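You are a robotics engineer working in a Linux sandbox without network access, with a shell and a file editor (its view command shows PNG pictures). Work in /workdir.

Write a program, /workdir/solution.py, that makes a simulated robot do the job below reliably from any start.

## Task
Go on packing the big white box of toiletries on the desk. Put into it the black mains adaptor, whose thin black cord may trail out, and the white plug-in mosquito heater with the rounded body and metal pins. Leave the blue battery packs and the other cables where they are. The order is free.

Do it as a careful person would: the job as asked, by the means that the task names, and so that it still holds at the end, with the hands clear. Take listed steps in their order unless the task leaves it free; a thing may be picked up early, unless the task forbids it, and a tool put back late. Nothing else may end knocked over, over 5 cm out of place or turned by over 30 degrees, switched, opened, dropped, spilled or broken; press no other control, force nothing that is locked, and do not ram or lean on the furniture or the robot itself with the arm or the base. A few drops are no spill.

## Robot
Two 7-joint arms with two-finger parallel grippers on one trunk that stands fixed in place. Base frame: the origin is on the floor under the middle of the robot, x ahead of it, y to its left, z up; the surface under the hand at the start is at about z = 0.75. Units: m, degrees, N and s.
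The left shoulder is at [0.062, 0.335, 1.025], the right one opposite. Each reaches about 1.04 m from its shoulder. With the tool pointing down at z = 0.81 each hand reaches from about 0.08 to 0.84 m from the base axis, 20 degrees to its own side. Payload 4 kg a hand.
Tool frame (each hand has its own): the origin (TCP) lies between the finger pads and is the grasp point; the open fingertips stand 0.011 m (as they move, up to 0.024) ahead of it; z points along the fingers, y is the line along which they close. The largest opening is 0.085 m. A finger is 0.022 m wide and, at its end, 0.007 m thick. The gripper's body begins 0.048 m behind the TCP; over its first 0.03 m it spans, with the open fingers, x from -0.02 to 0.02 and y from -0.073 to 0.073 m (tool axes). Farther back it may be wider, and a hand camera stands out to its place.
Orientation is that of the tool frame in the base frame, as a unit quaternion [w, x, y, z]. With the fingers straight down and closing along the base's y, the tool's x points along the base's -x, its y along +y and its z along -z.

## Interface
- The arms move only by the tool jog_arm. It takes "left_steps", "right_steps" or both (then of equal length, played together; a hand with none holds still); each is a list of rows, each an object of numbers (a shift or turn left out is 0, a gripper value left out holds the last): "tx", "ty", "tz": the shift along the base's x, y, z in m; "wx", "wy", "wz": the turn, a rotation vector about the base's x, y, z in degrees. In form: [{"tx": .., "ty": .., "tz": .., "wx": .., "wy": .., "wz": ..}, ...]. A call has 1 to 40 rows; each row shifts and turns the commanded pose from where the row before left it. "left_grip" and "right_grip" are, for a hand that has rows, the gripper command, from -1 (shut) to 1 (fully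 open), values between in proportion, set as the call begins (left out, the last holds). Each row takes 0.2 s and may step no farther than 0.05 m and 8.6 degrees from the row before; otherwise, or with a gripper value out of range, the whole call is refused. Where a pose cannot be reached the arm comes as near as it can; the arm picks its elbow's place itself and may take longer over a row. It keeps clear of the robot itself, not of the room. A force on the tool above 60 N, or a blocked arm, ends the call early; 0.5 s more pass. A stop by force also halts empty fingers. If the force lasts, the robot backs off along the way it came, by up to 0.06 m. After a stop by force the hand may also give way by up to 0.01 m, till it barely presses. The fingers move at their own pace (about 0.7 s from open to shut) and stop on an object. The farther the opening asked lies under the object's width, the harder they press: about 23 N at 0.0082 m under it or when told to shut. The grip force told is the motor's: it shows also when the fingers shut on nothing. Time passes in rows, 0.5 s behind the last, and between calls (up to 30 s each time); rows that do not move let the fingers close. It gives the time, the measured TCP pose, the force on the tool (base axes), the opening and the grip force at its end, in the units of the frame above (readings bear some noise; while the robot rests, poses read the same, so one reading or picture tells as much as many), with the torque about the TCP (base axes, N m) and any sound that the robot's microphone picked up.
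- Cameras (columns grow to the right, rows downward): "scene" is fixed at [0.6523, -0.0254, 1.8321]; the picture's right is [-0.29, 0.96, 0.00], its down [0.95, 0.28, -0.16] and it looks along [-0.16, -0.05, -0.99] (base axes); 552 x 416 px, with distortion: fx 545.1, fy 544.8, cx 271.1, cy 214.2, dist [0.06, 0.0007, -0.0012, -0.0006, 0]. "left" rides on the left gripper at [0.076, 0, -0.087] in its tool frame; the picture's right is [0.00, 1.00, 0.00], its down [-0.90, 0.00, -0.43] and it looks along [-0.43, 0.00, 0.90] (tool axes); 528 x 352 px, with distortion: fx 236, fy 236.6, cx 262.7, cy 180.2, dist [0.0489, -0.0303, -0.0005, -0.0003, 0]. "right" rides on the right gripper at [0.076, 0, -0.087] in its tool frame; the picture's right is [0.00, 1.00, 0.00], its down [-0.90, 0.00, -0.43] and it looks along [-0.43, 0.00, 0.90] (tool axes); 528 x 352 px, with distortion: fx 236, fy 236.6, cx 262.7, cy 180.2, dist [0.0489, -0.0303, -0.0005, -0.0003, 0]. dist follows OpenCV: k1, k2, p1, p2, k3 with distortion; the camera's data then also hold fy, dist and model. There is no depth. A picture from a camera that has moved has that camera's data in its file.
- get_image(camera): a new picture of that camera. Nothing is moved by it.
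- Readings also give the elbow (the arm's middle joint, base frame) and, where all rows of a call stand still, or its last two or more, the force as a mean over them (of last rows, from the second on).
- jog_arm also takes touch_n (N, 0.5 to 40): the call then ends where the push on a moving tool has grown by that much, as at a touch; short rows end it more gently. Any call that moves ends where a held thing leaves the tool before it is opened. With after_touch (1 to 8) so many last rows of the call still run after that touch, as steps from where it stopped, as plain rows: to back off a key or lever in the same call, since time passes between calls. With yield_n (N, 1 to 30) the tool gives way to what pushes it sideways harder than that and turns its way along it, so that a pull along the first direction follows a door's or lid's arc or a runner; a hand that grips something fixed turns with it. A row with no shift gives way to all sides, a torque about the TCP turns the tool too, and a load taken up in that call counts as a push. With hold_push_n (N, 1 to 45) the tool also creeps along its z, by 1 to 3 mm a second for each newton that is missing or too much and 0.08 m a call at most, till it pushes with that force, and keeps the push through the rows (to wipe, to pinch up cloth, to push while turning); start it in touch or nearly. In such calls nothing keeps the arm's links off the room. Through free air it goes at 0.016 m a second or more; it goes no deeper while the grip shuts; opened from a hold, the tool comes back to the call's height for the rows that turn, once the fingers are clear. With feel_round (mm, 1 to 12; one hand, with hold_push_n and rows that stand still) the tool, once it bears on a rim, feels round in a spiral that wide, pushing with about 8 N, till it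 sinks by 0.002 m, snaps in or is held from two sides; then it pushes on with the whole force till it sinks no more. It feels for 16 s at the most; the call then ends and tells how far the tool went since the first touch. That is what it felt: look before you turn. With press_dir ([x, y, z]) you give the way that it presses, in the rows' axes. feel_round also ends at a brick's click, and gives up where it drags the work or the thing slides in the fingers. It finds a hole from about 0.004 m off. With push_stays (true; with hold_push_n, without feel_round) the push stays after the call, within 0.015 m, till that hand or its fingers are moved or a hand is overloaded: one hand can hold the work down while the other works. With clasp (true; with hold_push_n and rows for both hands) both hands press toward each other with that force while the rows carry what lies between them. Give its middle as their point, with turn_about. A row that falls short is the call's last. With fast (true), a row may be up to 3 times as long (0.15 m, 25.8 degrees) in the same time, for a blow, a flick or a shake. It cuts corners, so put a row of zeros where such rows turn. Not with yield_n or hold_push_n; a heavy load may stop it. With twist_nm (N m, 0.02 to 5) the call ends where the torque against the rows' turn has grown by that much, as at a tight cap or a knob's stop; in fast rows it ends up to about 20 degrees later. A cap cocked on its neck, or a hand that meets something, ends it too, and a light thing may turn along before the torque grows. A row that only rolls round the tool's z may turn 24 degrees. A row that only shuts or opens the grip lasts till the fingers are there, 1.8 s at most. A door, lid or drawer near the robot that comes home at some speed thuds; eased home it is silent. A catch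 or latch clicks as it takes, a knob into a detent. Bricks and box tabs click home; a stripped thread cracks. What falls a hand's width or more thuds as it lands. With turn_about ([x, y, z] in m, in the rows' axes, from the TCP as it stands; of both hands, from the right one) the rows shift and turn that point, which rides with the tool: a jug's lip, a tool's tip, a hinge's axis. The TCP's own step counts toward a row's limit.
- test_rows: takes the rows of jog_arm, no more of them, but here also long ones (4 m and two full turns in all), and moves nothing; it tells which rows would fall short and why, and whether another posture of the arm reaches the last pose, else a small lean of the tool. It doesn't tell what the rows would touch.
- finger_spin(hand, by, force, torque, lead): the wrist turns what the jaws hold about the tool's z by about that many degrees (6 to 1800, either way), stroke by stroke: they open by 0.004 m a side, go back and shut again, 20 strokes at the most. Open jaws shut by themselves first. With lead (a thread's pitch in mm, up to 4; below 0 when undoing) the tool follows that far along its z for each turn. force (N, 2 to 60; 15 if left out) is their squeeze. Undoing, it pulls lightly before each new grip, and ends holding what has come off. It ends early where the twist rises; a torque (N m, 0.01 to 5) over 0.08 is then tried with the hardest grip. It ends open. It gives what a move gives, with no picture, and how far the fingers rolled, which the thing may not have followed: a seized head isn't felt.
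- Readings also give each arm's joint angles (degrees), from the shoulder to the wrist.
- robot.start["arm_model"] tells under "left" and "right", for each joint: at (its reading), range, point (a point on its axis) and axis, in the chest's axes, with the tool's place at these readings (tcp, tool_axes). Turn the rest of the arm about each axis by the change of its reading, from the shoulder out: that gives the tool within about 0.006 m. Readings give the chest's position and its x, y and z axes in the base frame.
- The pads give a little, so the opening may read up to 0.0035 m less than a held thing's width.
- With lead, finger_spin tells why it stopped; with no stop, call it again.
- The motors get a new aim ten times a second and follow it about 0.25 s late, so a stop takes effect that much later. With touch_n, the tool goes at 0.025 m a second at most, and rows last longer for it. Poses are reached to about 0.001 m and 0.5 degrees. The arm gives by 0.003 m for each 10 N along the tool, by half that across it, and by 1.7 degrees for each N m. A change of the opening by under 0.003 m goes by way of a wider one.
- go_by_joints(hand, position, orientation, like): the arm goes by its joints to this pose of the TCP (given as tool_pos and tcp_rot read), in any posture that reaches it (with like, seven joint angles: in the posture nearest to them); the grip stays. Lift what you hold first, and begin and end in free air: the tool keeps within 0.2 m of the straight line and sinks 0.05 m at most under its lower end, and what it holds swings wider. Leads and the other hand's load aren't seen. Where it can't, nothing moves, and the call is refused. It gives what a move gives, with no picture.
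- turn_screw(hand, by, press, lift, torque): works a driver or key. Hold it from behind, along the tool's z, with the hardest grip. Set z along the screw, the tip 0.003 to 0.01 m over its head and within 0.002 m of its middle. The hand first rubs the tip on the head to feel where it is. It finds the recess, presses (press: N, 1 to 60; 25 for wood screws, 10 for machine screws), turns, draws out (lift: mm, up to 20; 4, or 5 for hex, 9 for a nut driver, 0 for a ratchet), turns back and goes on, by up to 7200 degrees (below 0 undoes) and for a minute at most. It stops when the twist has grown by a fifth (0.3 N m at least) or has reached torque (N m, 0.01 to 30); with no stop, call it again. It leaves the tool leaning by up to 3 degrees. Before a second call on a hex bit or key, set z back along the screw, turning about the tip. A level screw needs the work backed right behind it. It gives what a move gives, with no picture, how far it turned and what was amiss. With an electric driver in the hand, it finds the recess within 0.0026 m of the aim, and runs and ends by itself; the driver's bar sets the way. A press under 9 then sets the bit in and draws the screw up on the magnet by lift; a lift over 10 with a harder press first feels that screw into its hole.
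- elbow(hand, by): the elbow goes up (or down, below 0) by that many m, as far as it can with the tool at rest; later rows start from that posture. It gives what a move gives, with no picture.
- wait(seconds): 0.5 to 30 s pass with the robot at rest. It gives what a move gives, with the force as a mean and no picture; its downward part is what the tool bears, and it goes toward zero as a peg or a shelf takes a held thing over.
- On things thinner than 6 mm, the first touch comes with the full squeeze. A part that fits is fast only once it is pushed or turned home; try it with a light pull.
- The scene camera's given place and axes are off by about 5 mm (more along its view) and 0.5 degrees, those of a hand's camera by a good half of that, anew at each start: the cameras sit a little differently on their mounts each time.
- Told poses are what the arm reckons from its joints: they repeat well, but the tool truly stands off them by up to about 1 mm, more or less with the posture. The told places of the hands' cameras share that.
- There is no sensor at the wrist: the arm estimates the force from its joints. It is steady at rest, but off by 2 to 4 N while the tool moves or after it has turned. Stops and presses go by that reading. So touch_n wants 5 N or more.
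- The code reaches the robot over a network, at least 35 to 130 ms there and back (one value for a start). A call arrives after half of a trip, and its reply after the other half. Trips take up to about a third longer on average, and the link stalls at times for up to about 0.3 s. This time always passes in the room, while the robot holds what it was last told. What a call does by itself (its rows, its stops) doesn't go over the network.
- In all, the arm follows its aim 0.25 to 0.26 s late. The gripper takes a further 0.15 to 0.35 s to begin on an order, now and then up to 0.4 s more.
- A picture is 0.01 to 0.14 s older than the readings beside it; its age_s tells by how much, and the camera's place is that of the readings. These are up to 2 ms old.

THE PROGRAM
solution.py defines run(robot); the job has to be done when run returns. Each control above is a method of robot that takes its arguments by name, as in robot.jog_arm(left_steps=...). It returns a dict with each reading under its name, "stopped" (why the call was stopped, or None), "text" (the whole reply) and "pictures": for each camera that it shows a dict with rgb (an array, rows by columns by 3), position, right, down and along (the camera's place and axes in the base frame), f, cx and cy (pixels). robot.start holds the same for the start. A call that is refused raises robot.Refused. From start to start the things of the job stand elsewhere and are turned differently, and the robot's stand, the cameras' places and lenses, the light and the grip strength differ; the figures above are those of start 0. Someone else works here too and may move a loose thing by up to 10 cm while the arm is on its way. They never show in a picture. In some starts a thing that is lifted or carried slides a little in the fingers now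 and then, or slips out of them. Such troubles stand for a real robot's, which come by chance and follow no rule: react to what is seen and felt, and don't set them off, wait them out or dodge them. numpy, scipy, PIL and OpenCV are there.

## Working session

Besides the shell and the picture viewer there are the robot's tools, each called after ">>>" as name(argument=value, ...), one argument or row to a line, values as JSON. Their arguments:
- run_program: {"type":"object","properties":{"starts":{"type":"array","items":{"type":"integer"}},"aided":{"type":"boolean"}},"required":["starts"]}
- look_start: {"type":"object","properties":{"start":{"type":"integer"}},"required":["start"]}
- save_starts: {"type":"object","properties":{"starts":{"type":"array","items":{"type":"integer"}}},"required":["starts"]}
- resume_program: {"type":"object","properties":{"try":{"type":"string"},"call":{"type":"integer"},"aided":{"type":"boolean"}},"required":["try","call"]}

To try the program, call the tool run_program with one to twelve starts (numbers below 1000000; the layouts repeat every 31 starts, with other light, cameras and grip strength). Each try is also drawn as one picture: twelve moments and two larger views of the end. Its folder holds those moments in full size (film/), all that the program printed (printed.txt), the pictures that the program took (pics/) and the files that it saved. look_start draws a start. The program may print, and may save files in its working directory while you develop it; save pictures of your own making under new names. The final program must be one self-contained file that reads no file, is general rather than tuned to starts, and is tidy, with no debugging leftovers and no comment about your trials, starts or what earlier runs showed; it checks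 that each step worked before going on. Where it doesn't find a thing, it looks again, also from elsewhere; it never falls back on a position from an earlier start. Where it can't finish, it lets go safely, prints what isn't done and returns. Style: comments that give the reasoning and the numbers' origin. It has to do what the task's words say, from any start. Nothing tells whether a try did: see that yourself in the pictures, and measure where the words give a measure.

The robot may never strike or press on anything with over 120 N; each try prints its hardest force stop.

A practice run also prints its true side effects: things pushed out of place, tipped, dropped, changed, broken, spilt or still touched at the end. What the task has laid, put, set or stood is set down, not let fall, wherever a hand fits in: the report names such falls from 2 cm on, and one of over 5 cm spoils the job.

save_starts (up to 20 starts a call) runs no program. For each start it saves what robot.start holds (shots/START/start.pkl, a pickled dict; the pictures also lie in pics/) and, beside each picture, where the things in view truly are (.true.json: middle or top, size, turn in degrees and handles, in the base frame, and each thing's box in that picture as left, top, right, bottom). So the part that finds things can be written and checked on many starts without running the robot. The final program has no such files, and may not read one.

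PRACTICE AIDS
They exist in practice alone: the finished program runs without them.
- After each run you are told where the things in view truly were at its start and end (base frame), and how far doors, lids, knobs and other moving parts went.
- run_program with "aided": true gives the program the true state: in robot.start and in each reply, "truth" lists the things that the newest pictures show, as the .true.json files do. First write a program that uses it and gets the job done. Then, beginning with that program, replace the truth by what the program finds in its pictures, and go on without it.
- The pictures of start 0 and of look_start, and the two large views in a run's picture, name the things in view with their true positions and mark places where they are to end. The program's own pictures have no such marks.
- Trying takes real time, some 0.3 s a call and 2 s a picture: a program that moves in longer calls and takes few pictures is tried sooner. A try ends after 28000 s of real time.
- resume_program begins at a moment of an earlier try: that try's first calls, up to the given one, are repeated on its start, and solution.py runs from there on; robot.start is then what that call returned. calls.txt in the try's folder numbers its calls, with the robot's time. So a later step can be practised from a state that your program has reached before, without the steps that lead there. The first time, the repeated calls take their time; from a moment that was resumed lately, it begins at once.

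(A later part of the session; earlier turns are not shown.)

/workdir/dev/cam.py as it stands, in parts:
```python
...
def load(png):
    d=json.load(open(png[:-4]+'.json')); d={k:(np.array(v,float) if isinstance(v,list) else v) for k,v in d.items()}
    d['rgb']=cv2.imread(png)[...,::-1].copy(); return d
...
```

```bash
cd /workdir && cat dev/sheet.py; cat > dev/ends.py <<'E'
import sys,pickle,cv2,numpy as np
ims=[]
for r in sys.argv[1:]:
    L=pickle.load(open(r+'/log.pkl','rb')); im=L[-1]['pic']['rgb'][...,::-1].copy()
    im=np.clip(im*1.3,0,255).astype(np.uint8)
    cv2.putText(im,r.split('/')[-1],(5,20),0,0.6,(0,0,255),2); ims.append(im)
n=3
while len(ims)%n: ims.append(np.zeros_like(ims[0]))
cv2.imwrite('dev/a.png',np.vstack([np.hstack(ims[i:i+n]) for i in range(0,len(ims),n)]))
E
python3 dev/ends.py runs/009_start1 runs/009_start3 runs/010_start{7,8,9,10,12,13,17,18}; grep -h "Setback\|not seen\|Not done" runs/009*/printed.txt runs/010*/printed.txt
```

```text
import cv2,sys,numpy as np
def sheet(files,out,cols=3,scale=1):
    ims=[cv2.imread(f) for f in files]
    ims=[cv2.resize(i,None,fx=scale,fy=scale,interpolation=cv2.INTER_CUBIC) for i in ims]
    h=max(i.shape[0] for i in ims);w=max(i.shape[1] for i in ims)
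    rows=(len(ims)+cols-1)//cols
    S=np.zeros((rows*h,cols*w,3),np.uint8)
    for k,i in enumerate(ims):
        cv2.putText(i,files[k][-40:],(3,12),0,0.4,(0,0,255),1)
        S[k//cols*h:k//cols*h+i.shape[0],k%cols*w:k%cols*w+i.shape[1]]=i
    cv2.imwrite(out,S)
if __name__=='__main__':
    sheet(sys.argv[4:],sys.argv[1],int(sys.argv[2]),float(sys.argv[3]))
```

View /workdir/dev/a.png

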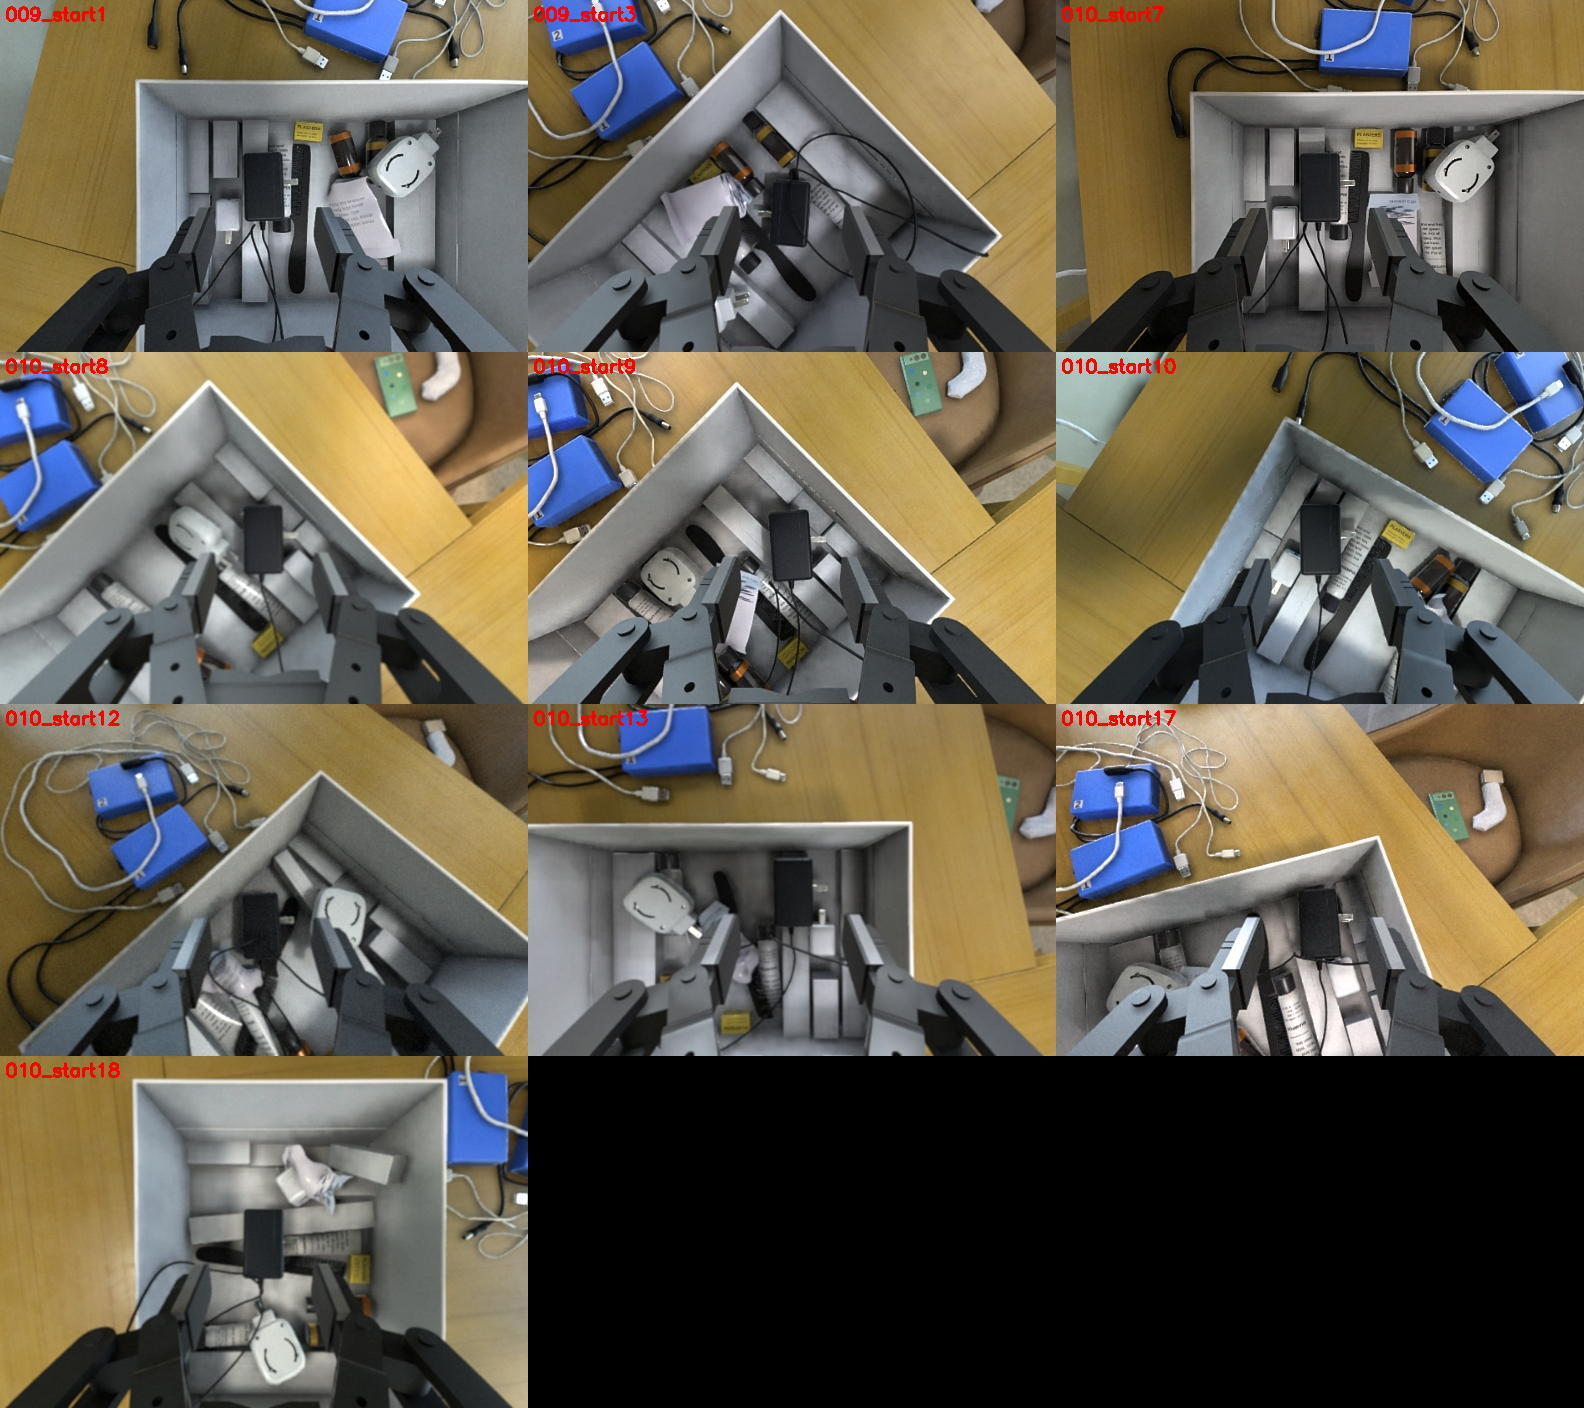

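```bash
cd /workdir && grep -v "\* box" runs/010_start8/printed.txt | cut -c1-190 | head -52; python3 dev/ev.py runs/010_start8 runs/010_start12 runs/010_start17
```

```text
 * guess_thing Thing(mosquito heater L0 [0.524 0.124] 270 s=0.63)
      5.0 l+19 travel<look_from_above<find_on_desk    [0.5014 0.1475 0.9596] y135 p25 w0.0852 g0 F[-2.8, 0.4, 3.2] 
   pic 0 left look_from_above<find_on_desk<try_packing
   pic 1 scene check_box<find_on_desk<try_packing
 * find_thing Thing(mosquito heater L0 [0.528 0.125] -90 s=0.85)
      9.1 r+12 travel<look_from_above<inspect_box     [ 0.698  -0.1417  0.9692] y-180 p25 w0.0852 g0 F[-0.1, -3.1, 1.0] 
   pic 2 right look_from_above<inspect_box<try_packing
     10.3 r  3 travel<look_from_above<inspect_box     [ 0.7518 -0.0906  0.9691] y-180 p25 w0.0852 g0 F[3.1, -1.4, 0.9] 
   pic 3 right look_from_above<inspect_box<try_packing
     11.6 r  3 travel<look_from_above<inspect_box     [ 0.7017 -0.0304  0.9682] y-180 p25 w0.0852 g0 F[1.2, -2.4, 0.3] 
   pic 4 right look_from_above<inspect_box<try_packing
     12.8 r  3 travel<look_from_above<inspect_box     [ 0.7024 -0.0899  0.9696] y-180 p25 w0.0852 g0 F[0.8, -3.5, -0.5] 
   pic 5 right look_from_above<inspect_box<try_packing
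 * measure_box Box([ 0.757  -0.0908] 97.0 s=0.89)
 * map_contents Contents
 * guess_thing Thing(mains adaptor L0 [ 0.512 -0.18 ] 30 s=0.74)
 * ranked_plans [Plan(0.60 Grip(right t0 p25 aside 0.000 open 0.074 c=0.00) Place([-0.054 -0.057] 90 h=0.018 c=0.60)), Plan(0.98 Grip(right t0 p40 aside 0.000 open 0.074 c=0.38) Place([-0.05
 * ranked_plans [Plan(0.56 Grip(right t0 p25 aside 0.000 open 0.066 c=0.05) Place([-0.06  -0.045] 75 h=0.018 c=0.51)), Plan(1.18 Grip(right t0 p10 aside 0.000 open 0.066 c=0.38) Place([-0.05
 * ranked_plans [Plan(3.01 Grip(right t0 p25 aside 0.000 open 0.066 c=0.05) Place([ 0.024 -0.063] 75 h=0.002 c=2.96)), Plan(3.81 Grip(left t0 p25 aside 0.000 open 0.066 c=0.00) Place([ 0.03 
 * ranked_plans [Plan(3.12 Grip(left t180 p40 aside 0.000 open 0.074 c=0.38) Place([ 0.03  -0.051] 240 h=0.002 c=2.74)), Plan(5.19 Grip(right t0 p25 aside 0.000 open 0.074 c=0.00) Place([ 0.
 * can_follow True
 * choose Plan(0.60 Grip(right t0 p25 aside 0.000 open 0.074 c=0.00) Place([-0.054 -0.057] 90 h=0.018 c=0.60))
     19.9 r 13 travel<go_down_to<pick_up              [0.528  0.1203 0.9399] y-90 p25 w0.0745 g0 F[0.9, -1.1, -0.9] 
   pic 6 right go_down_to<pick_up<try_packing
   pic 7 scene check_box<go_down_to<pick_up
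 * see_again Thing(mosquito heater L0 [0.53  0.125] -90 s=0.86)
     25.9 r 25 sink<go_down_to<pick_up                [0.53   0.1199 0.8214] y-90 p25 w0.0745 g0 F[-0.2, -2.1, 2.5] 
   pic 8 right go_down_to<pick_up<try_packing
 * see_again Thing(mosquito heater L0 [0.53  0.125] -90 s=0.77)
     28.6 r 10 sink<go_down_to<pick_up                [0.5305 0.1191 0.7781] y-90 p25 w0.0740 g0 F[-0.4, 0.5, -1.2] 
     30.5 r  1 set_opening<pick_up<try_packing        [0.5301 0.1191 0.7789] y-90 p25 w0.0508 g35 F[0.0, 1.3, -0.8] 
     32.6 r  8 rise<pick_up<try_packing               [0.5296 0.1196 0.9402] y-90 p25 w0.0508 g34 F[1.3, 2.4, -1.8] 
 * pick_up [Thing(mosquito heater L0 [0.53  0.125] -90 s=0.77), Plan(0.60 Grip(right t0 p25 aside 0.000 open 0.074 c=0.00) Place([-0.054 -0.057] 90 h=0.018 c=0.60))]
     35.5 r 12 travel<put_in<try_packing              [ 0.8151 -0.1379  0.9401] y-173 p25 w0.0508 g35 F[1.6, 0.1, -0.7] 
   pic 9 right put_in<try_packing<run
     41.6 r 27 sink<land<put_in                       [ 0.814  -0.1343  0.809 ] y-173 p25 w0.0508 g34 F[-0.9, 0.9, -1.1] 
     44.1 r 17 sink<land<put_in                       [ 0.8149 -0.133   0.8007] y-173 p25 w0.0508 g34 F[1.0, -0.5, 1.3] stopped in row 9 (right hand): the force on the tool changed
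     45.2 r  1 set_opening<let_go<put_in              [ 0.8144 -0.1338  0.8007] y-173 p25 w0.0632 g0 F[1.0, -0.2, 0.2] 
     47.1 r  7 rise<let_go<put_in                     [ 0.8139 -0.1342  0.9395] y-173 p25 w0.0636 g0 F[-1.1, -0.3, 0.1] 
 * put_in Place([-0.054 -0.057] 90 h=0.018 c=0.60)
     48.5 r  4 travel<look_from_above<inspect_box     [ 0.7037 -0.1463  0.9697] y-180 p25 w0.0852 g0 F[0.2, 0.0, 0.9] 
   pic 10 right look_from_above<inspect_box<try_packing
     49.8 r  3 travel<look_from_above<inspect_box     [ 0.7521 -0.0904  0.9681] y-180 p25 w0.0852 g0 F[1.3, 0.1, 0.0] 
   pic 11 right look_from_above<inspect_box<try_packing
     51.0 r  3 travel<look_from_above<inspect_box     [ 0.7016 -0.0295  0.9696] y-180 p25 w0.0852 g0 F[0.4, 0.6, -0.7] 
   pic 12 right look_from_above<inspect_box<try_packing
     52.2 r  3 travel<look_from_above<inspect_box     [ 0.7019 -0.091   0.9693] y-180 p25 w0.0852 g0 F[1.3, -0.1, -0.4] 
   pic 13 right look_from_above<inspect_box<try_packing
 * measure_box Box([ 0.757  -0.0908] 97.0 s=0.90)
 * map_contents Contents
 * heap_grew True
The mosquito heater lies in the box.
```

View /workdir/dev/a.png

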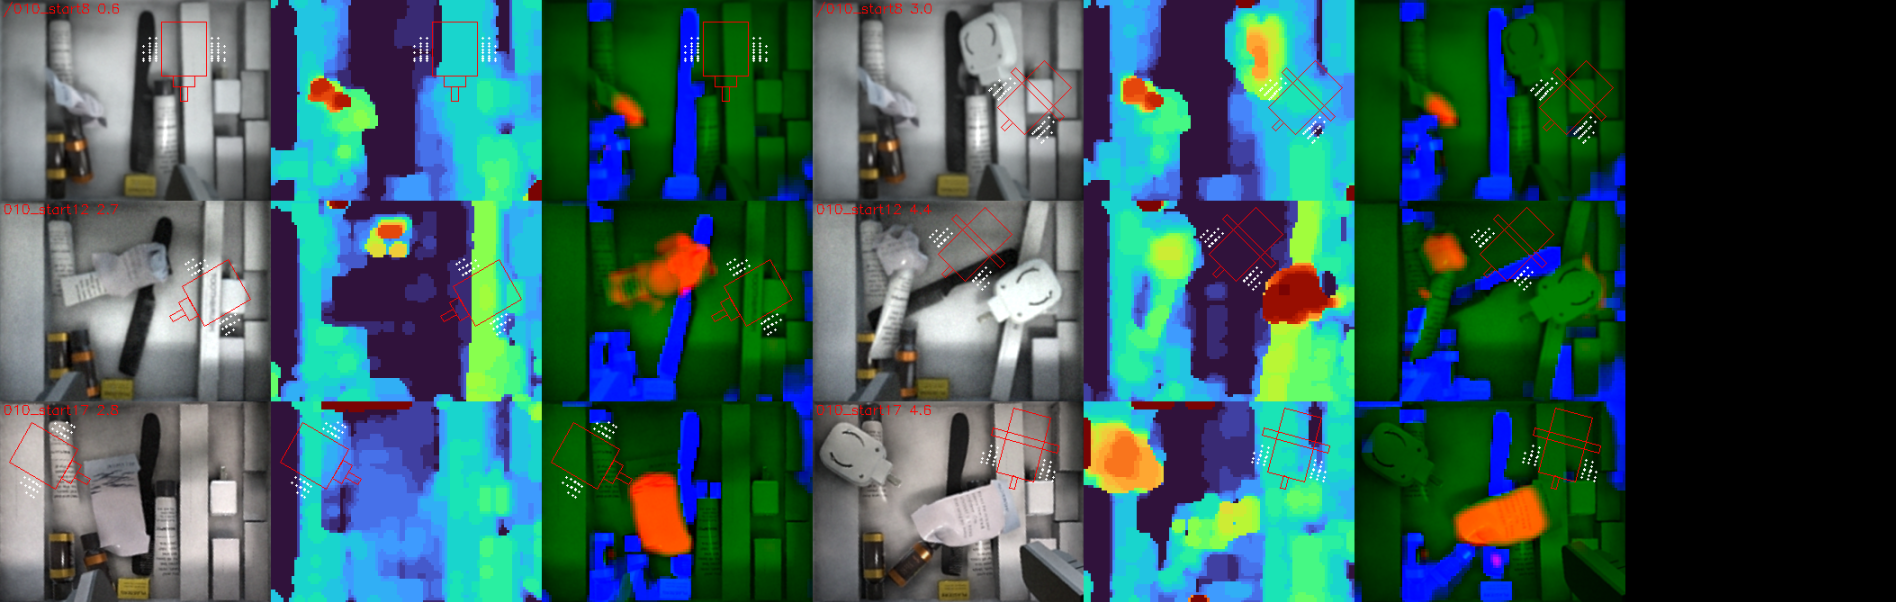

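>>> run_program(
  starts=[19,20,21,23,24,26,27,28,29,31,33,36],
)

```text
start 19: the program ran to its end; ended at 118 s after 62 calls; force stops 0; side effects: none; picture: runs/011_start19/film.png
truly, at the start (base frame, m): black mains adaptor middle [0.514, -0.194, 0.765], turned -92.0 degrees; big white box middle [0.715, -0.004, 0.812], turned -90.0 degrees; white plug-in mosquito heater middle [0.53, 0.108, 0.764], turned -90.0 degrees; black cord of the mains adaptor middle [0.424, -0.197, 0.756]; white carton of cotton pads middle [0.645, 0.13, 0.762], turned -90.0 degrees
truly, at the end (base frame, m): black mains adaptor middle [0.741, -0.047, 0.77], turned -115.0 degrees; big white box middle [0.715, -0.004, 0.812], turned -90.0 degrees; white plug-in mosquito heater middle [0.705, -0.091, 0.779], turned 90.0 degrees; red switch of the socket block middle [0.33, 0.655, 0.778], turned to -12.0 degrees (shut -12.0, open 12.0)
truly, parts that move: red switch of the socket block turns from -12 (shut) to 12 (open) degrees: -12 at the start, -12 to -12 on the way, -12 at the end
_plans [Plan(1.40 Grip(right t0 p25 aside 0.000 open 0.066 c=0.09) Place([-0.03  -0.027] 120 h=0.002 c=1.31)), Plan(1.70 Grip(left t0 p25 aside 0.000 open 0.066 c=0.32) Place([ 0.054 -0.051] 90 h=0.022 c=1.38))]
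 * can_follow True
 * choose Plan(1.40 Grip(right t0 p25 aside 0.000 open 0.066 c=0.09) Place([-0.03  -0.027] 120 h=0.002 c=1.31))
     86.7 r  3 travel<go_down_to<pick_up              [ 0.4985 -0.1965  0.9401] y-150 p25 w0.0663 g0 F[-0.4, -0.9, -1.2] 
   pic 17 right go_down_to<pick_up<try_packing
 * box Box([ 0.7162 -0.0128] 89.9 s=0.24) False
   pic 18 scene check_box<go_down_to<pick_up
 * box Box([ 0.7212 -0.0073] 89.8 s=0.78) True
 * see_again Thing(mains adaptor L0 [ 0.517 -0.184] -150 s=0.84)
     92.7 r 25 sink<go_down_to<pick_up                [ 0.4969 -0.1944  0.8248] y-150 p25 w0.0663 g0 F[1.1, 0.6, 1.0] 
   pic 19 right go_down_to<pick_up<try_packing
 * see_again Thing(mains adaptor L0 [ 0.518 -0.184] -148 s=0.72)
     95.7 r 11 sink<go_down_to<pick_up                [ 0.499  -0.1958  0.7798] y-148 p25 w0.0663 g0 F[-1.3, 0.1, 0.1] 
     97.4 r  1 set_opening<pick_up<try_packing        [ 0.4988 -0.1957  0.78  ] y-148 p25 w0.0428 g38 F[-1.5, 1.1, 0.5] 
     99.6 r  8 rise<pick_up<try_packing               [ 0.4983 -0.1962  0.9402] y-148 p25 w0.0428 g38 F[-0.3, -0.8, -2.6] 
 * pick_up [Thing(mains adaptor L0 [ 0.518 -0.184] -148 s=0.72), Plan(1.40 Grip(right t0 p25 aside 0.000 open 0.066 c=0.09) Place([-0.03  -0.027] 120 h=0.002 c=1.31))]
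    101.8 r  8 travel<put_in<try_packing              [ 0.725  -0.0441  0.9398] y-150 p25 w0.0428 g38 F[-2.5, 0.6, -1.5] 
   pic 20 right put_in<try_packing<run
 * box Box([ 0.7172 -0.0052] 89.6 s=0.99) True
    108.5 r 30 sink<land<put_in                       [ 0.7238 -0.0468  0.798 ] y-151 p25 w0.0428 g39 F[2.2, -0.7, 1.0] 
    111.3 r 11 sink<land<put_in                       [ 0.7247 -0.0461  0.7863] y-150 p25 w0.0428 g38 F[-0.8, 0.3, -0.5] stopped in row 11 (right hand): the force on the tool change
    112.5 r  1 set_opening<let_go<put_in              [ 0.7243 -0.047   0.7853] y-150 p25 w0.0551 g0 F[-0.3, 0.7, -1.4] 
    114.7 r  8 rise<let_go<put_in                     [ 0.7239 -0.047   0.9406] y-150 p25 w0.0547 g0 F[-1.5, -1.1, -2.6] 
 * put_in Place([-0.03  -0.027] 120 h=0.002 c=1.31)
   pic 21 right try_packing<run<run
 * dark_body_at True
The mains adaptor lies in the box.
    118.2 r 14 travel<park<run                        [ 0.3795 -0.4393  1.1007] y-130 p35 w0.0547 g0 F[-0.8, -0.8, -1.1]

start 20: the program ran to its end; ended at 92 s after 53 calls; force stops 0; side effects: none; picture: runs/011_start20/film.png
truly, at the start (base frame, m): black mains adaptor middle [0.564, -0.194, 0.765], turned -92.0 degrees; big white box middle [0.772, -0.012, 0.812], turned -93.0 degrees; white plug-in mosquito heater middle [0.58, 0.108, 0.764], turned -90.0 degrees; black cord of the mains adaptor middle [0.474, -0.197, 0.756]; white carton of cotton pads middle [0.708, 0.125, 0.762], turned -93.0 degrees
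truly, at the end (base frame, m): black mains adaptor middle [0.802, 0.024, 0.789], turned 11.0 degrees; big white box middle [0.772, -0.012, 0.812], turned -93.0 degrees; white plug-in mosquito heater middle [0.748, -0.029, 0.768], turned -92.0 degrees
0.90)
 * ranked_plans [Plan(1.52 Grip(right t0 p25 aside 0.000 open 0.066 c=0.00) Place([ 0.054 -0.033] 105 h=0.016 c=1.52)), Plan(2.14 Grip(right t0 p40 aside 0.000 open 0.066 c=0.69) Place([ 0.06  -0.057] 90 h=0.016 c=1.45))]
 * can_follow True
 * choose Plan(1.52 Grip(right t0 p25 aside 0.000 open 0.066 c=0.00) Place([ 0.054 -0.033] 105 h=0.016 c=1.52))
     60.5 r  3 travel<go_down_to<pick_up              [ 0.5483 -0.198   0.9405] y-148 p25 w0.0664 g0 F[-2.4, 2.1, -0.7] 
   pic 15 right go_down_to<pick_up<try_packing
 * box Box([ 0.769 -0.011] 87.8 s=0.24) False
   pic 16 scene check_box<go_down_to<pick_up
 * box Box([ 0.779  -0.0015] 87.0 s=0.58) True
 * see_again Thing(mains adaptor L0 [ 0.566 -0.186] -150 s=0.89)
     66.4 r 25 sink<go_down_to<pick_up                [ 0.5455 -0.1973  0.8247] y-150 p25 w0.0664 g0 F[0.5, -0.1, 1.7] 
   pic 17 right go_down_to<pick_up<try_packing
 * see_again Thing(mains adaptor L0 [ 0.566 -0.186] -148 s=0.75)
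     69.3 r 11 sink<go_down_to<pick_up                [ 0.5464 -0.1982  0.7796] y-148 p25 w0.0664 g0 F[0.2, -0.2, 0.8] 
     71.0 r  1 set_opening<pick_up<try_packing        [ 0.5461 -0.1984  0.7798] y-148 p25 w0.0432 g39 F[-0.1, -2.4, -1.3] 
     73.2 r  8 rise<pick_up<try_packing               [ 0.5463 -0.1984  0.94  ] y-148 p25 w0.0432 g39 F[-1.0, 0.3, -3.8] 
 * pick_up [Thing(mains adaptor L0 [ 0.566 -0.186] -148 s=0.75), Plan(1.52 Grip(right t0 p25 aside 0.000 open 0.066 c=0.00) Place([ 0.054 -0.033] 105 h=0.016 c=1.52))]
     75.8 r  9 travel<put_in<try_packing              [0.7843 0.0335 0.9388] y-168 p25 w0.0432 g40 F[-0.4, -0.9, -0.5] 
   pic 18 right put_in<try_packing<run
 * box Box([ 0.768  -0.0185] 87.0 s=0.98) True
     82.1 r 28 sink<land<put_in                       [0.7813 0.0291 0.8114] y-168 p25 w0.0432 g39 F[0.9, -1.7, 0.4] 
     84.5 r 18 sink<land<put_in                       [0.7818 0.0294 0.8043] y-168 p25 w0.0432 g38 F[-1.4, 0.7, -1.5] stopped in row 9 (right hand): the force on the tool changed
     85.7 r  1 set_opening<let_go<put_in              [0.7814 0.0295 0.8039] y-168 p25 w0.0553 g0 F[-1.2, -0.1, -0.6] 
     87.8 r  7 rise<let_go<put_in                     [0.7814 0.0291 0.9399] y-168 p25 w0.0553 g0 F[0.0, -1.1, -0.9] 
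 * put_in Place([ 0.054 -0.033] 105 h=0.016 c=1.52)
   pic 19 right try_packing<run<run
 * dark_body_at True
The mains adaptor lies in the box.
     92.0 r 16 travel<park<run                        [ 0.3793 -0.4404  1.1006] y-130 p35 w0.0553 g0 F[-0.5, 2.5, -1.3]

start 21: the program ran to its end; ended at 91 s after 52 calls; force stops 0; side effects: none; picture: runs/011_start21/film.png
truly, at the start (base frame, m): black mains adaptor middle [0.514, -0.144, 0.765], turned -92.0 degrees; big white box middle [0.706, -0.042, 0.812], turned 91.0 degrees; white plug-in mosquito heater middle [0.53, 0.158, 0.764], turned -90.0 degrees; cap of the toner bottle middle [0.606, 0.038, 0.765], turned -89.0 degrees; brown bottle of toner middle [0.638, 0.038, 0.765], turned -89.0 degrees; brown bottle of hair oil middle [0.632, 0.003, 0.765], turned 90.0 degrees; small yellow pack of plasters middle [0.608, -0.041, 0.759], turned 89.0 degrees; black cord of the mains adaptor middle [0.424, -0.147, 0.756]; cap of the hair oil bottle middle [0.664, 0.003, 0.765], turned 90.0 degrees; broad white shoe cloth carton middle [0.703, 0.08, 0.762], turned 91.0 degrees
truly, at the end (base frame, m): black mains adaptor middle [0.732, -0.105, 0.788], turned -102.0 degrees; big white box middle [0.706, -0.042, 0.812], turned 91.0 degrees; white plug-in mosquito heater middle [0.654, -0.109, 0.787], turned 110.0 degrees; red switch of the socket block middle [0.33, 0.705, 0.778], turned to -12.0 degrees (shut -12.0, open 12.0)
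truly, parts that move: red switch of the socket block turns from -12 (shut) to 12 (open) degrees: -12 at the start, -12 to -12 on the way, -12 at the end
0.0488] 90.2 s=0.75) True
 * find_thing Thing(mains adaptor L0 [ 0.516 -0.136] -150 s=0.86)
 * ranked_plans [Plan(1.14 Grip(right t0 p25 aside 0.000 open 0.066 c=0.00) Place([-0.054 -0.033] 75 h=0.020 c=1.14)), Plan(1.26 Grip(left t0 p25 aside 0.000 open 0.066 c=0.00) Place([-0.054 -0.033] 75 h=0.020 c=1.26))]
 * can_follow True
 * choose Plan(1.14 Grip(right t0 p25 aside 0.000 open 0.066 c=0.00) Place([-0.054 -0.033] 75 h=0.020 c=1.14))
     61.3 r  3 travel<go_down_to<pick_up              [ 0.4966 -0.1478  0.9392] y-150 p25 w0.0660 g0 F[0.8, 2.7, 3.4] 
   pic 15 right go_down_to<pick_up<try_packing
 * box Box([ 0.7042 -0.0483] 91.0 s=0.68) True
 * see_again Thing(mains adaptor L0 [ 0.515 -0.135] -150 s=0.85)
     66.9 r 24 sink<go_down_to<pick_up                [ 0.4955 -0.1463  0.8242] y-150 p25 w0.0660 g0 F[-0.2, -0.8, -0.3] 
   pic 16 right go_down_to<pick_up<try_packing
 * see_again Thing(mains adaptor L0 [ 0.516 -0.135] -148 s=0.62)
     69.7 r 10 sink<go_down_to<pick_up                [ 0.4963 -0.1474  0.7794] y-148 p25 w0.0660 g0 F[1.5, 1.8, -0.3] 
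     71.5 r  1 set_opening<pick_up<try_packing        [ 0.4961 -0.1473  0.7797] y-148 p25 w0.0436 g43 F[-4.4, 4.2, -0.2] 
     73.7 r  8 rise<pick_up<try_packing               [ 0.4958 -0.1475  0.9408] y-148 p25 w0.0432 g43 F[1.9, 0.4, -3.4] 
 * pick_up [Thing(mains adaptor L0 [ 0.516 -0.135] -148 s=0.62), Plan(1.14 Grip(right t0 p25 aside 0.000 open 0.066 c=0.00) Place([-0.054 -0.033] 75 h=0.020 c=1.14))]
     75.7 r  7 travel<put_in<try_packing              [ 0.7168 -0.0953  0.9398] y-194 p25 w0.0436 g43 F[2.5, 1.0, -2.2] 
   pic 17 right put_in<try_packing<run
 * box Box([ 0.7058 -0.0448] 90.4 s=0.98) True
     81.8 r 27 sink<land<put_in                       [ 0.7167 -0.0931  0.8142] y-195 p25 w0.0436 g42 F[1.1, -1.1, 0.0] 
     84.4 r 19 sink<land<put_in                       [ 0.7176 -0.0924  0.8053] y-195 p25 w0.0436 g43 F[-0.3, 0.7, -0.1] stopped in row 10 (right hand): the force on the tool change
     85.6 r  1 set_opening<let_go<put_in              [ 0.7176 -0.0924  0.8052] y-195 p25 w0.0564 g0 F[-0.8, 0.5, -0.3] 
     87.5 r  7 rise<let_go<put_in                     [ 0.7168 -0.0932  0.9403] y-195 p25 w0.0564 g0 F[-0.6, 0.8, -0.9] 
 * put_in Place([-0.054 -0.033] 75 h=0.020 c=1.14)
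   pic 18 right try_packing<run<run
 * dark_body_at True
The mains adaptor lies in the box.
     91.2 r 13 travel<park<run                        [ 0.38   -0.4396  1.0997] y-130 p35 w0.0564 g0 F[-2.0, 0.3, -0.2]

start 23: the program ran to its end; ended at 107 s after 59 calls; force stops 0; side effects: none; picture: runs/011_start23/film.png
truly, at the start (base frame, m): black mains adaptor middle [0.514, -0.144, 0.765], turned -92.0 degrees; big white box middle [0.723, -0.031, 0.812], turned -84.0 degrees; white plug-in mosquito heater middle [0.53, 0.158, 0.764], turned -90.0 degrees; black cord of the mains adaptor middle [0.424, -0.147, 0.756]; white carton of cotton pads middle [0.639, 0.095, 0.762], turned -84.0 degrees; barrel plug of the mains adaptor middle [0.512, -0.353, 0.754], turned -169.0 degrees
truly, at the end (base frame, m): black mains adaptor middle [0.69, -0.132, 0.787], turned 98.0 degrees; big white box middle [0.723, -0.031, 0.812], turned -84.0 degrees; white plug-in mosquito heater middle [0.788, -0.132, 0.787], turned -81.0 degrees
o_down_to<pick_up<try_packing
 * see_again Thing(mains adaptor L0 [ 0.516 -0.132] -148 s=0.80)
     75.4 l 11 sink<go_down_to<pick_up                [ 0.4938 -0.1463  0.7791] y212 p40 w0.0665 g0 F[-0.5, -1.2, 0.0] 
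     77.3 l  1 set_opening<pick_up<try_packing        [ 0.4938 -0.1465  0.7796] y212 p40 w0.0428 g29 F[-0.8, -1.7, 0.3] 
     79.5 l  8 rise<pick_up<try_packing               [ 0.494  -0.1458  0.94  ] y212 p40 w0.0428 g29 F[-2.0, -0.4, -0.4] 
 * pick_up [Thing(mains adaptor L0 [ 0.516 -0.132] -148 s=0.80), Plan(5.16 Grip(left t0 p40 aside 0.000 open 0.066 c=0.38) Place([-0.102  0.033] 0 h=0.018 c=4.78))]
     83.5 l 16 travel<put_in<try_packing              [ 0.6929 -0.1106  0.9398] y96 p40 w0.0432 g28 F[-1.1, 0.4, -1.7] 
   pic 16 left put_in<try_packing<run
 * box Box([ 0.7235 -0.033 ] 96.1 s=0.80) True
     89.8 l 28 sink<land<put_in                       [ 0.6989 -0.1121  0.8123] y96 p40 w0.0428 g29 F[-0.1, -0.6, -1.5] 
     92.5 l 18 sink<land<put_in                       [ 0.6996 -0.1119  0.8016] y96 p40 w0.0428 g28 F[-2.4, -2.2, 0.4] stopped in row 11 (left hand): the force on the tool changed
     93.6 l  1 set_opening<let_go<put_in              [ 0.6986 -0.1119  0.8018] y96 p40 w0.0545 g0 F[-1.5, -1.8, -0.7] 
     95.6 l  7 rise<let_go<put_in                     [ 0.6993 -0.1118  0.9391] y96 p40 w0.0545 g0 F[-0.4, -0.4, 0.6] 
 * put_in Place([-0.102  0.033] 0 h=0.018 c=4.78)
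   pic 17 left try_packing<run<run
 * dark_body_at False
     98.7 l 12 travel<look_from_above<inspect_box     [0.6718 0.0267 0.9697] y180 p25 w0.0851 g0 F[0.2, 0.3, 2.6] 
   pic 18 left look_from_above<inspect_box<try_packing
 * box Box([ 0.7215 -0.029 ] 95.7 s=0.91) True
    100.0 l  3 travel<look_from_above<inspect_box     [ 0.7191 -0.0292  0.9686] y180 p25 w0.0851 g0 F[0.1, 0.8, 1.2] 
   pic 19 left look_from_above<inspect_box<try_packing
    101.2 l  3 travel<look_from_above<inspect_box     [ 0.6695 -0.0894  0.9692] y180 p25 w0.0851 g0 F[0.0, 0.2, 1.9] 
   pic 20 left look_from_above<inspect_box<try_packing
    102.5 l  3 travel<look_from_above<inspect_box     [ 0.6691 -0.0285  0.9694] y180 p25 w0.0851 g0 F[0.0, -1.5, 3.4] 
   pic 21 left look_from_above<inspect_box<try_packing
 * measure_box Box([ 0.722 -0.03 ] 95.7 s=0.91)
 * box Box([ 0.722 -0.03 ] 95.7 s=0.91) True
 * map_contents Contents
 * heap_grew True
The mains adaptor lies in the box.
    107.4 l 14 travel<park<run                        [0.3796 0.4395 1.0992] y130 p35 w0.0851 g0 F[-0.1, -1.2, 1.0]

start 24: the program ran to its end; ended at 94 s after 52 calls; force stops 0; side effects: none; picture: runs/011_start24/film.png
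truly, at the start (base frame, m): black mains adaptor middle [0.514, -0.144, 0.765], turned -92.0 degrees; big white box middle [0.712, -0.047, 0.812], turned 84.0 degrees; white plug-in mosquito heater middle [0.53, 0.158, 0.764], turned -90.0 degrees; black cord of the mains adaptor middle [0.424, -0.147, 0.756]; white carton of cotton buds middle [0.628, -0.139, 0.765], turned 84.0 degrees; white carton of thread middle [0.632, -0.173, 0.762], turned 84.0 degrees; barrel plug of the mains adaptor middle [0.512, -0.353, 0.754], turned -169.0 degrees; small yellow pack of plasters middle [0.615, -0.034, 0.759], turned 82.0 degrees; white tube of shampoo middle [0.666, -0.076, 0.76], turned 84.0 degrees; brown bottle of hair oil middle [0.644, 0.006, 0.766], turned 83.0 degrees; white usb charger middle [0.713, -0.146, 0.766], turned 173.0 degrees; slim white toothbrush carton middle [0.703, -0.112, 0.762], turned 84.0 degrees; flat white carton of floss middle [0.704, -0.181, 0.758], turned 84.0 degrees; cap of the toner bottle middle [0.622, 0.044, 0.765], turned -96.0 degrees; cap of the hair oil bottle middle [0.676, 0.003, 0.766], turned 83.0 degrees; cap of the shampoo tube middle [0.723, -0.082, 0.767], turned 84.0 degrees
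truly, at the end (base frame, m): black mains adaptor middle [0.756, -0.122, 0.791], turned 54.0 degrees; big white box middle [0.712, -0.047, 0.812], turned 84.0 degrees; white plug-in mosquito heater middle [0.661, -0.106, 0.786], turned 82.0 degrees; barrel plug of the mains adaptor middle [0.538, -0.222, 0.754], turned 166.0 degrees
478] 84.4 s=0.73) True
 * find_thing Thing(mains adaptor L0 [ 0.518 -0.132] -150 s=0.85)
 * ranked_plans [Plan(1.45 Grip(right t0 p25 aside 0.000 open 0.066 c=0.00) Place([-0.06  -0.057] 90 h=0.020 c=1.45)), Plan(1.68 Grip(left t0 p25 aside 0.000 open 0.066 c=0.00) Place([-0.06  -0.033] 75 h=0.020 c=1.68))]
 * can_follow True
 * choose Plan(1.45 Grip(right t0 p25 aside 0.000 open 0.066 c=0.00) Place([-0.06  -0.057] 90 h=0.020 c=1.45))
     64.1 r  3 travel<go_down_to<pick_up              [ 0.4976 -0.1437  0.9396] y-150 p25 w0.0660 g0 F[1.1, -0.4, 3.4] 
   pic 15 right go_down_to<pick_up<try_packing
 * box Box([ 0.7137 -0.0498] 83.9 s=0.71) True
 * see_again Thing(mains adaptor L0 [ 0.518 -0.133] -150 s=0.84)
     70.0 r 25 sink<go_down_to<pick_up                [ 0.4985 -0.1443  0.8236] y-150 p25 w0.0660 g0 F[0.7, 1.4, -0.1] 
   pic 16 right go_down_to<pick_up<try_packing
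 * see_again Thing(mains adaptor L0 [ 0.52  -0.133] -148 s=0.65)
     72.8 r 10 sink<go_down_to<pick_up                [ 0.5003 -0.1454  0.78  ] y-148 p25 w0.0660 g0 F[-0.4, 0.2, -0.9] 
     74.7 r  1 set_opening<pick_up<try_packing        [ 0.5005 -0.1454  0.7804] y-148 p25 w0.0428 g31 F[-0.8, -0.8, 1.0] 
     76.9 r  8 rise<pick_up<try_packing               [ 0.5001 -0.1454  0.9405] y-148 p25 w0.0428 g32 F[-0.4, -1.1, -1.2] 
 * pick_up [Thing(mains adaptor L0 [ 0.52  -0.133] -148 s=0.65), Plan(1.45 Grip(right t0 p25 aside 0.000 open 0.066 c=0.00) Place([-0.06  -0.057] 90 h=0.020 c=1.45))]
     78.9 r  7 travel<put_in<try_packing              [ 0.742  -0.1127  0.9387] y-186 p25 w0.0428 g32 F[0.8, -1.4, -0.9] 
   pic 17 right put_in<try_packing<run
 * box Box([ 0.7167 -0.0512] 83.9 s=0.99) True
     84.9 r 26 sink<land<put_in                       [ 0.7445 -0.1149  0.8135] y-186 p25 w0.0428 g32 F[-2.2, 1.0, 0.1] 
     87.0 r 19 sink<land<put_in                       [ 0.7448 -0.1145  0.8103] y-186 p25 w0.0428 g32 F[-0.3, -0.9, 0.4] stopped in row 8 (right hand): the force on the tool changed
     88.3 r  1 set_opening<let_go<put_in              [ 0.7448 -0.1147  0.8102] y-186 p25 w0.0552 g0 F[-0.3, -1.6, -1.1] 
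     90.3 r  7 rise<let_go<put_in                     [ 0.7436 -0.1151  0.9395] y-186 p25 w0.0552 g0 F[0.3, 0.4, -1.7] 
 * put_in Place([-0.06  -0.057] 90 h=0.020 c=1.45)
   pic 18 right try_packing<run<run
 * dark_body_at True
The mains adaptor lies in the box.
     94.2 r 13 travel<park<run                        [ 0.3807 -0.4396  1.1001] y-130 p35 w0.0552 g0 F[0.1, -1.6, -1.7]

start 26: the program ran to its end; ended at 91 s after 54 calls; force stops 0; side effects: none; picture: runs/011_start26/film.png
truly, at the start (base frame, m): black mains adaptor middle [0.514, -0.144, 0.765], turned -92.0 degrees; big white box middle [0.748, 0.0, 0.812], turned 96.0 degrees; white plug-in mosquito heater middle [0.53, 0.158, 0.764], turned -90.0 degrees; cap of the toner bottle middle [0.64, 0.07, 0.765], turned -84.0 degrees; brown bottle of toner middle [0.672, 0.073, 0.765], turned -84.0 degrees; brown bottle of hair oil middle [0.669, 0.049, 0.765], turned 97.0 degrees; black cord of the mains adaptor middle [0.424, -0.147, 0.756]
truly, at the end (base frame, m): black mains adaptor middle [0.729, 0.095, 0.797], turned 178.0 degrees; big white box middle [0.748, 0.0, 0.812], turned 96.0 degrees; white plug-in mosquito heater middle [0.803, -0.04, 0.777], turned 96.0 degrees; red switch of the socket block middle [0.33, 0.705, 0.778], turned to -12.0 degrees (shut -12.0, open 12.0)
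truly, parts that move: red switch of the socket block turns from -12 (shut) to 12 (open) degrees: -12 at the start, -12 to -12 on the way, -12 at the end
)
 * ranked_plans [Plan(3.00 Grip(right t0 p25 aside 0.000 open 0.066 c=0.00) Place([ 0.096 -0.009] 135 h=0.018 c=3.00)), Plan(3.04 Grip(left t0 p40 aside 0.000 open 0.066 c=0.38) Place([-0.09   0.021] 0 h=0.024 c=2.66))]
 * can_follow True
 * choose Plan(3.00 Grip(right t0 p25 aside 0.000 open 0.066 c=0.00) Place([ 0.096 -0.009] 135 h=0.018 c=3.00))
     60.4 r  3 travel<go_down_to<pick_up              [ 0.496  -0.1432  0.94  ] y-148 p25 w0.0663 g0 F[0.1, -0.8, -0.9] 
   pic 16 right go_down_to<pick_up<try_packing
 * box Box([ 7.435e-01 -2.000e-04] 96.4 s=0.26) False
   pic 17 scene check_box<go_down_to<pick_up
 * box Box([ 7.415e-01 -7.000e-04] 96.2 s=0.88) True
 * see_again Thing(mains adaptor L0 [ 0.515 -0.131] -150 s=0.88)
     66.5 r 25 sink<go_down_to<pick_up                [ 0.4955 -0.1424  0.825 ] y-150 p25 w0.0663 g0 F[2.2, 1.4, 1.4] 
   pic 18 right go_down_to<pick_up<try_packing
 * see_again Thing(mains adaptor L0 [ 0.516 -0.13 ] -148 s=0.76)
     69.5 r 11 sink<go_down_to<pick_up                [ 0.4965 -0.1425  0.7784] y-148 p25 w0.0663 g0 F[0.9, 1.4, -0.1] 
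     71.3 r  1 set_opening<pick_up<try_packing        [ 0.4962 -0.1421  0.7789] y-148 p25 w0.0429 g27 F[-1.7, 0.8, -0.3] 
     73.7 r  8 rise<pick_up<try_packing               [ 0.4962 -0.1429  0.9398] y-148 p25 w0.0432 g28 F[-1.6, 1.3, -1.1] 
 * pick_up [Thing(mains adaptor L0 [ 0.516 -0.13 ] -148 s=0.76), Plan(3.00 Grip(right t0 p25 aside 0.000 open 0.066 c=0.00) Place([ 0.096 -0.009] 135 h=0.018 c=3.00))]
     76.1 r  9 travel<put_in<try_packing              [0.7345 0.0819 0.9395] y-129 p25 w0.0432 g28 F[-1.1, -0.9, -0.3] 
   pic 19 right put_in<try_packing<run
 * box Box([0.745  0.0008] 96.2 s=0.90) True
     82.5 r 28 sink<land<put_in                       [0.7312 0.0793 0.8173] y-129 p25 w0.0432 g27 F[1.0, 1.3, 4.7] 
     84.1 r 20 sink<land<put_in                       [0.7308 0.0789 0.8178] y-129 p26 w0.0432 g28 F[1.1, -0.3, 2.2] stopped in row 5 (right hand): the force on the tool changed
     85.2 r  1 set_opening<let_go<put_in              [0.7311 0.0787 0.8159] y-129 p26 w0.0552 g0 F[0.1, -0.4, -0.1] 
     87.2 r  7 rise<let_go<put_in                     [0.7305 0.0783 0.9401] y-129 p25 w0.0552 g0 F[1.0, -0.6, -0.9] 
 * put_in Place([ 0.096 -0.009] 135 h=0.018 c=3.00)
   pic 20 right try_packing<run<run
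 * dark_body_at True
The mains adaptor lies in the box.
     91.3 r 16 travel<park<run                        [ 0.3794 -0.4403  1.1008] y-130 p35 w0.0552 g0 F[0.5, -0.1, 0.4]

start 27: the program ran to its end; ended at 98 s after 54 calls; force stops 0; side effects: none; picture: runs/011_start27/film.png
truly, at the start (base frame, m): black mains adaptor middle [0.514, -0.144, 0.765], turned -92.0 degrees; big white box middle [0.768, 0.021, 0.812], turned -88.0 degrees; white plug-in mosquito heater middle [0.53, 0.158, 0.764], turned -90.0 degrees; black cord of the mains adaptor middle [0.424, -0.147, 0.756]; cap of the body lotion tube middle [0.675, -0.067, 0.767], turned -87.0 degrees; barrel plug of the mains adaptor middle [0.512, -0.353, 0.754], turned -169.0 degrees
truly, at the end (base frame, m): black mains adaptor middle [0.812, 0.068, 0.788], turned 7.0 degrees; big white box middle [0.768, 0.021, 0.812], turned -88.0 degrees; white plug-in mosquito heater middle [0.783, -0.067, 0.785], turned 168.0 degrees
mains adaptor L0 [ 0.517 -0.133] -148 s=0.86)
 * ranked_plans [Plan(1.85 Grip(left t0 p25 aside 0.000 open 0.066 c=0.00) Place([ 0.06  -0.051] 90 h=0.020 c=1.85)), Plan(2.21 Grip(left t0 p40 aside 0.000 open 0.066 c=0.38) Place([ 0.06  -0.057] 90 h=0.020 c=1.84))]
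     66.8 l+15 travel<choose<pick_up                  [ 0.4975 -0.1452  0.9397] y212 p25 w0.0665 g0 F[-0.7, 0.3, 0.6] 
 * can_follow True
 * choose Plan(1.85 Grip(left t0 p25 aside 0.000 open 0.066 c=0.00) Place([ 0.06  -0.051] 90 h=0.020 c=1.85))
   pic 16 left go_down_to<pick_up<try_packing
 * box Box([0.766 0.02 ] 92.0 s=0.12) False
   pic 17 scene check_box<go_down_to<pick_up
 * box Box([0.7755 0.0315] 92.7 s=0.71) True
 * see_again Thing(mains adaptor L0 [ 0.514 -0.134] -148 s=0.84)
     72.8 l 25 sink<go_down_to<pick_up                [ 0.4947 -0.1463  0.8242] y212 p25 w0.0665 g0 F[0.3, 0.5, -0.8] 
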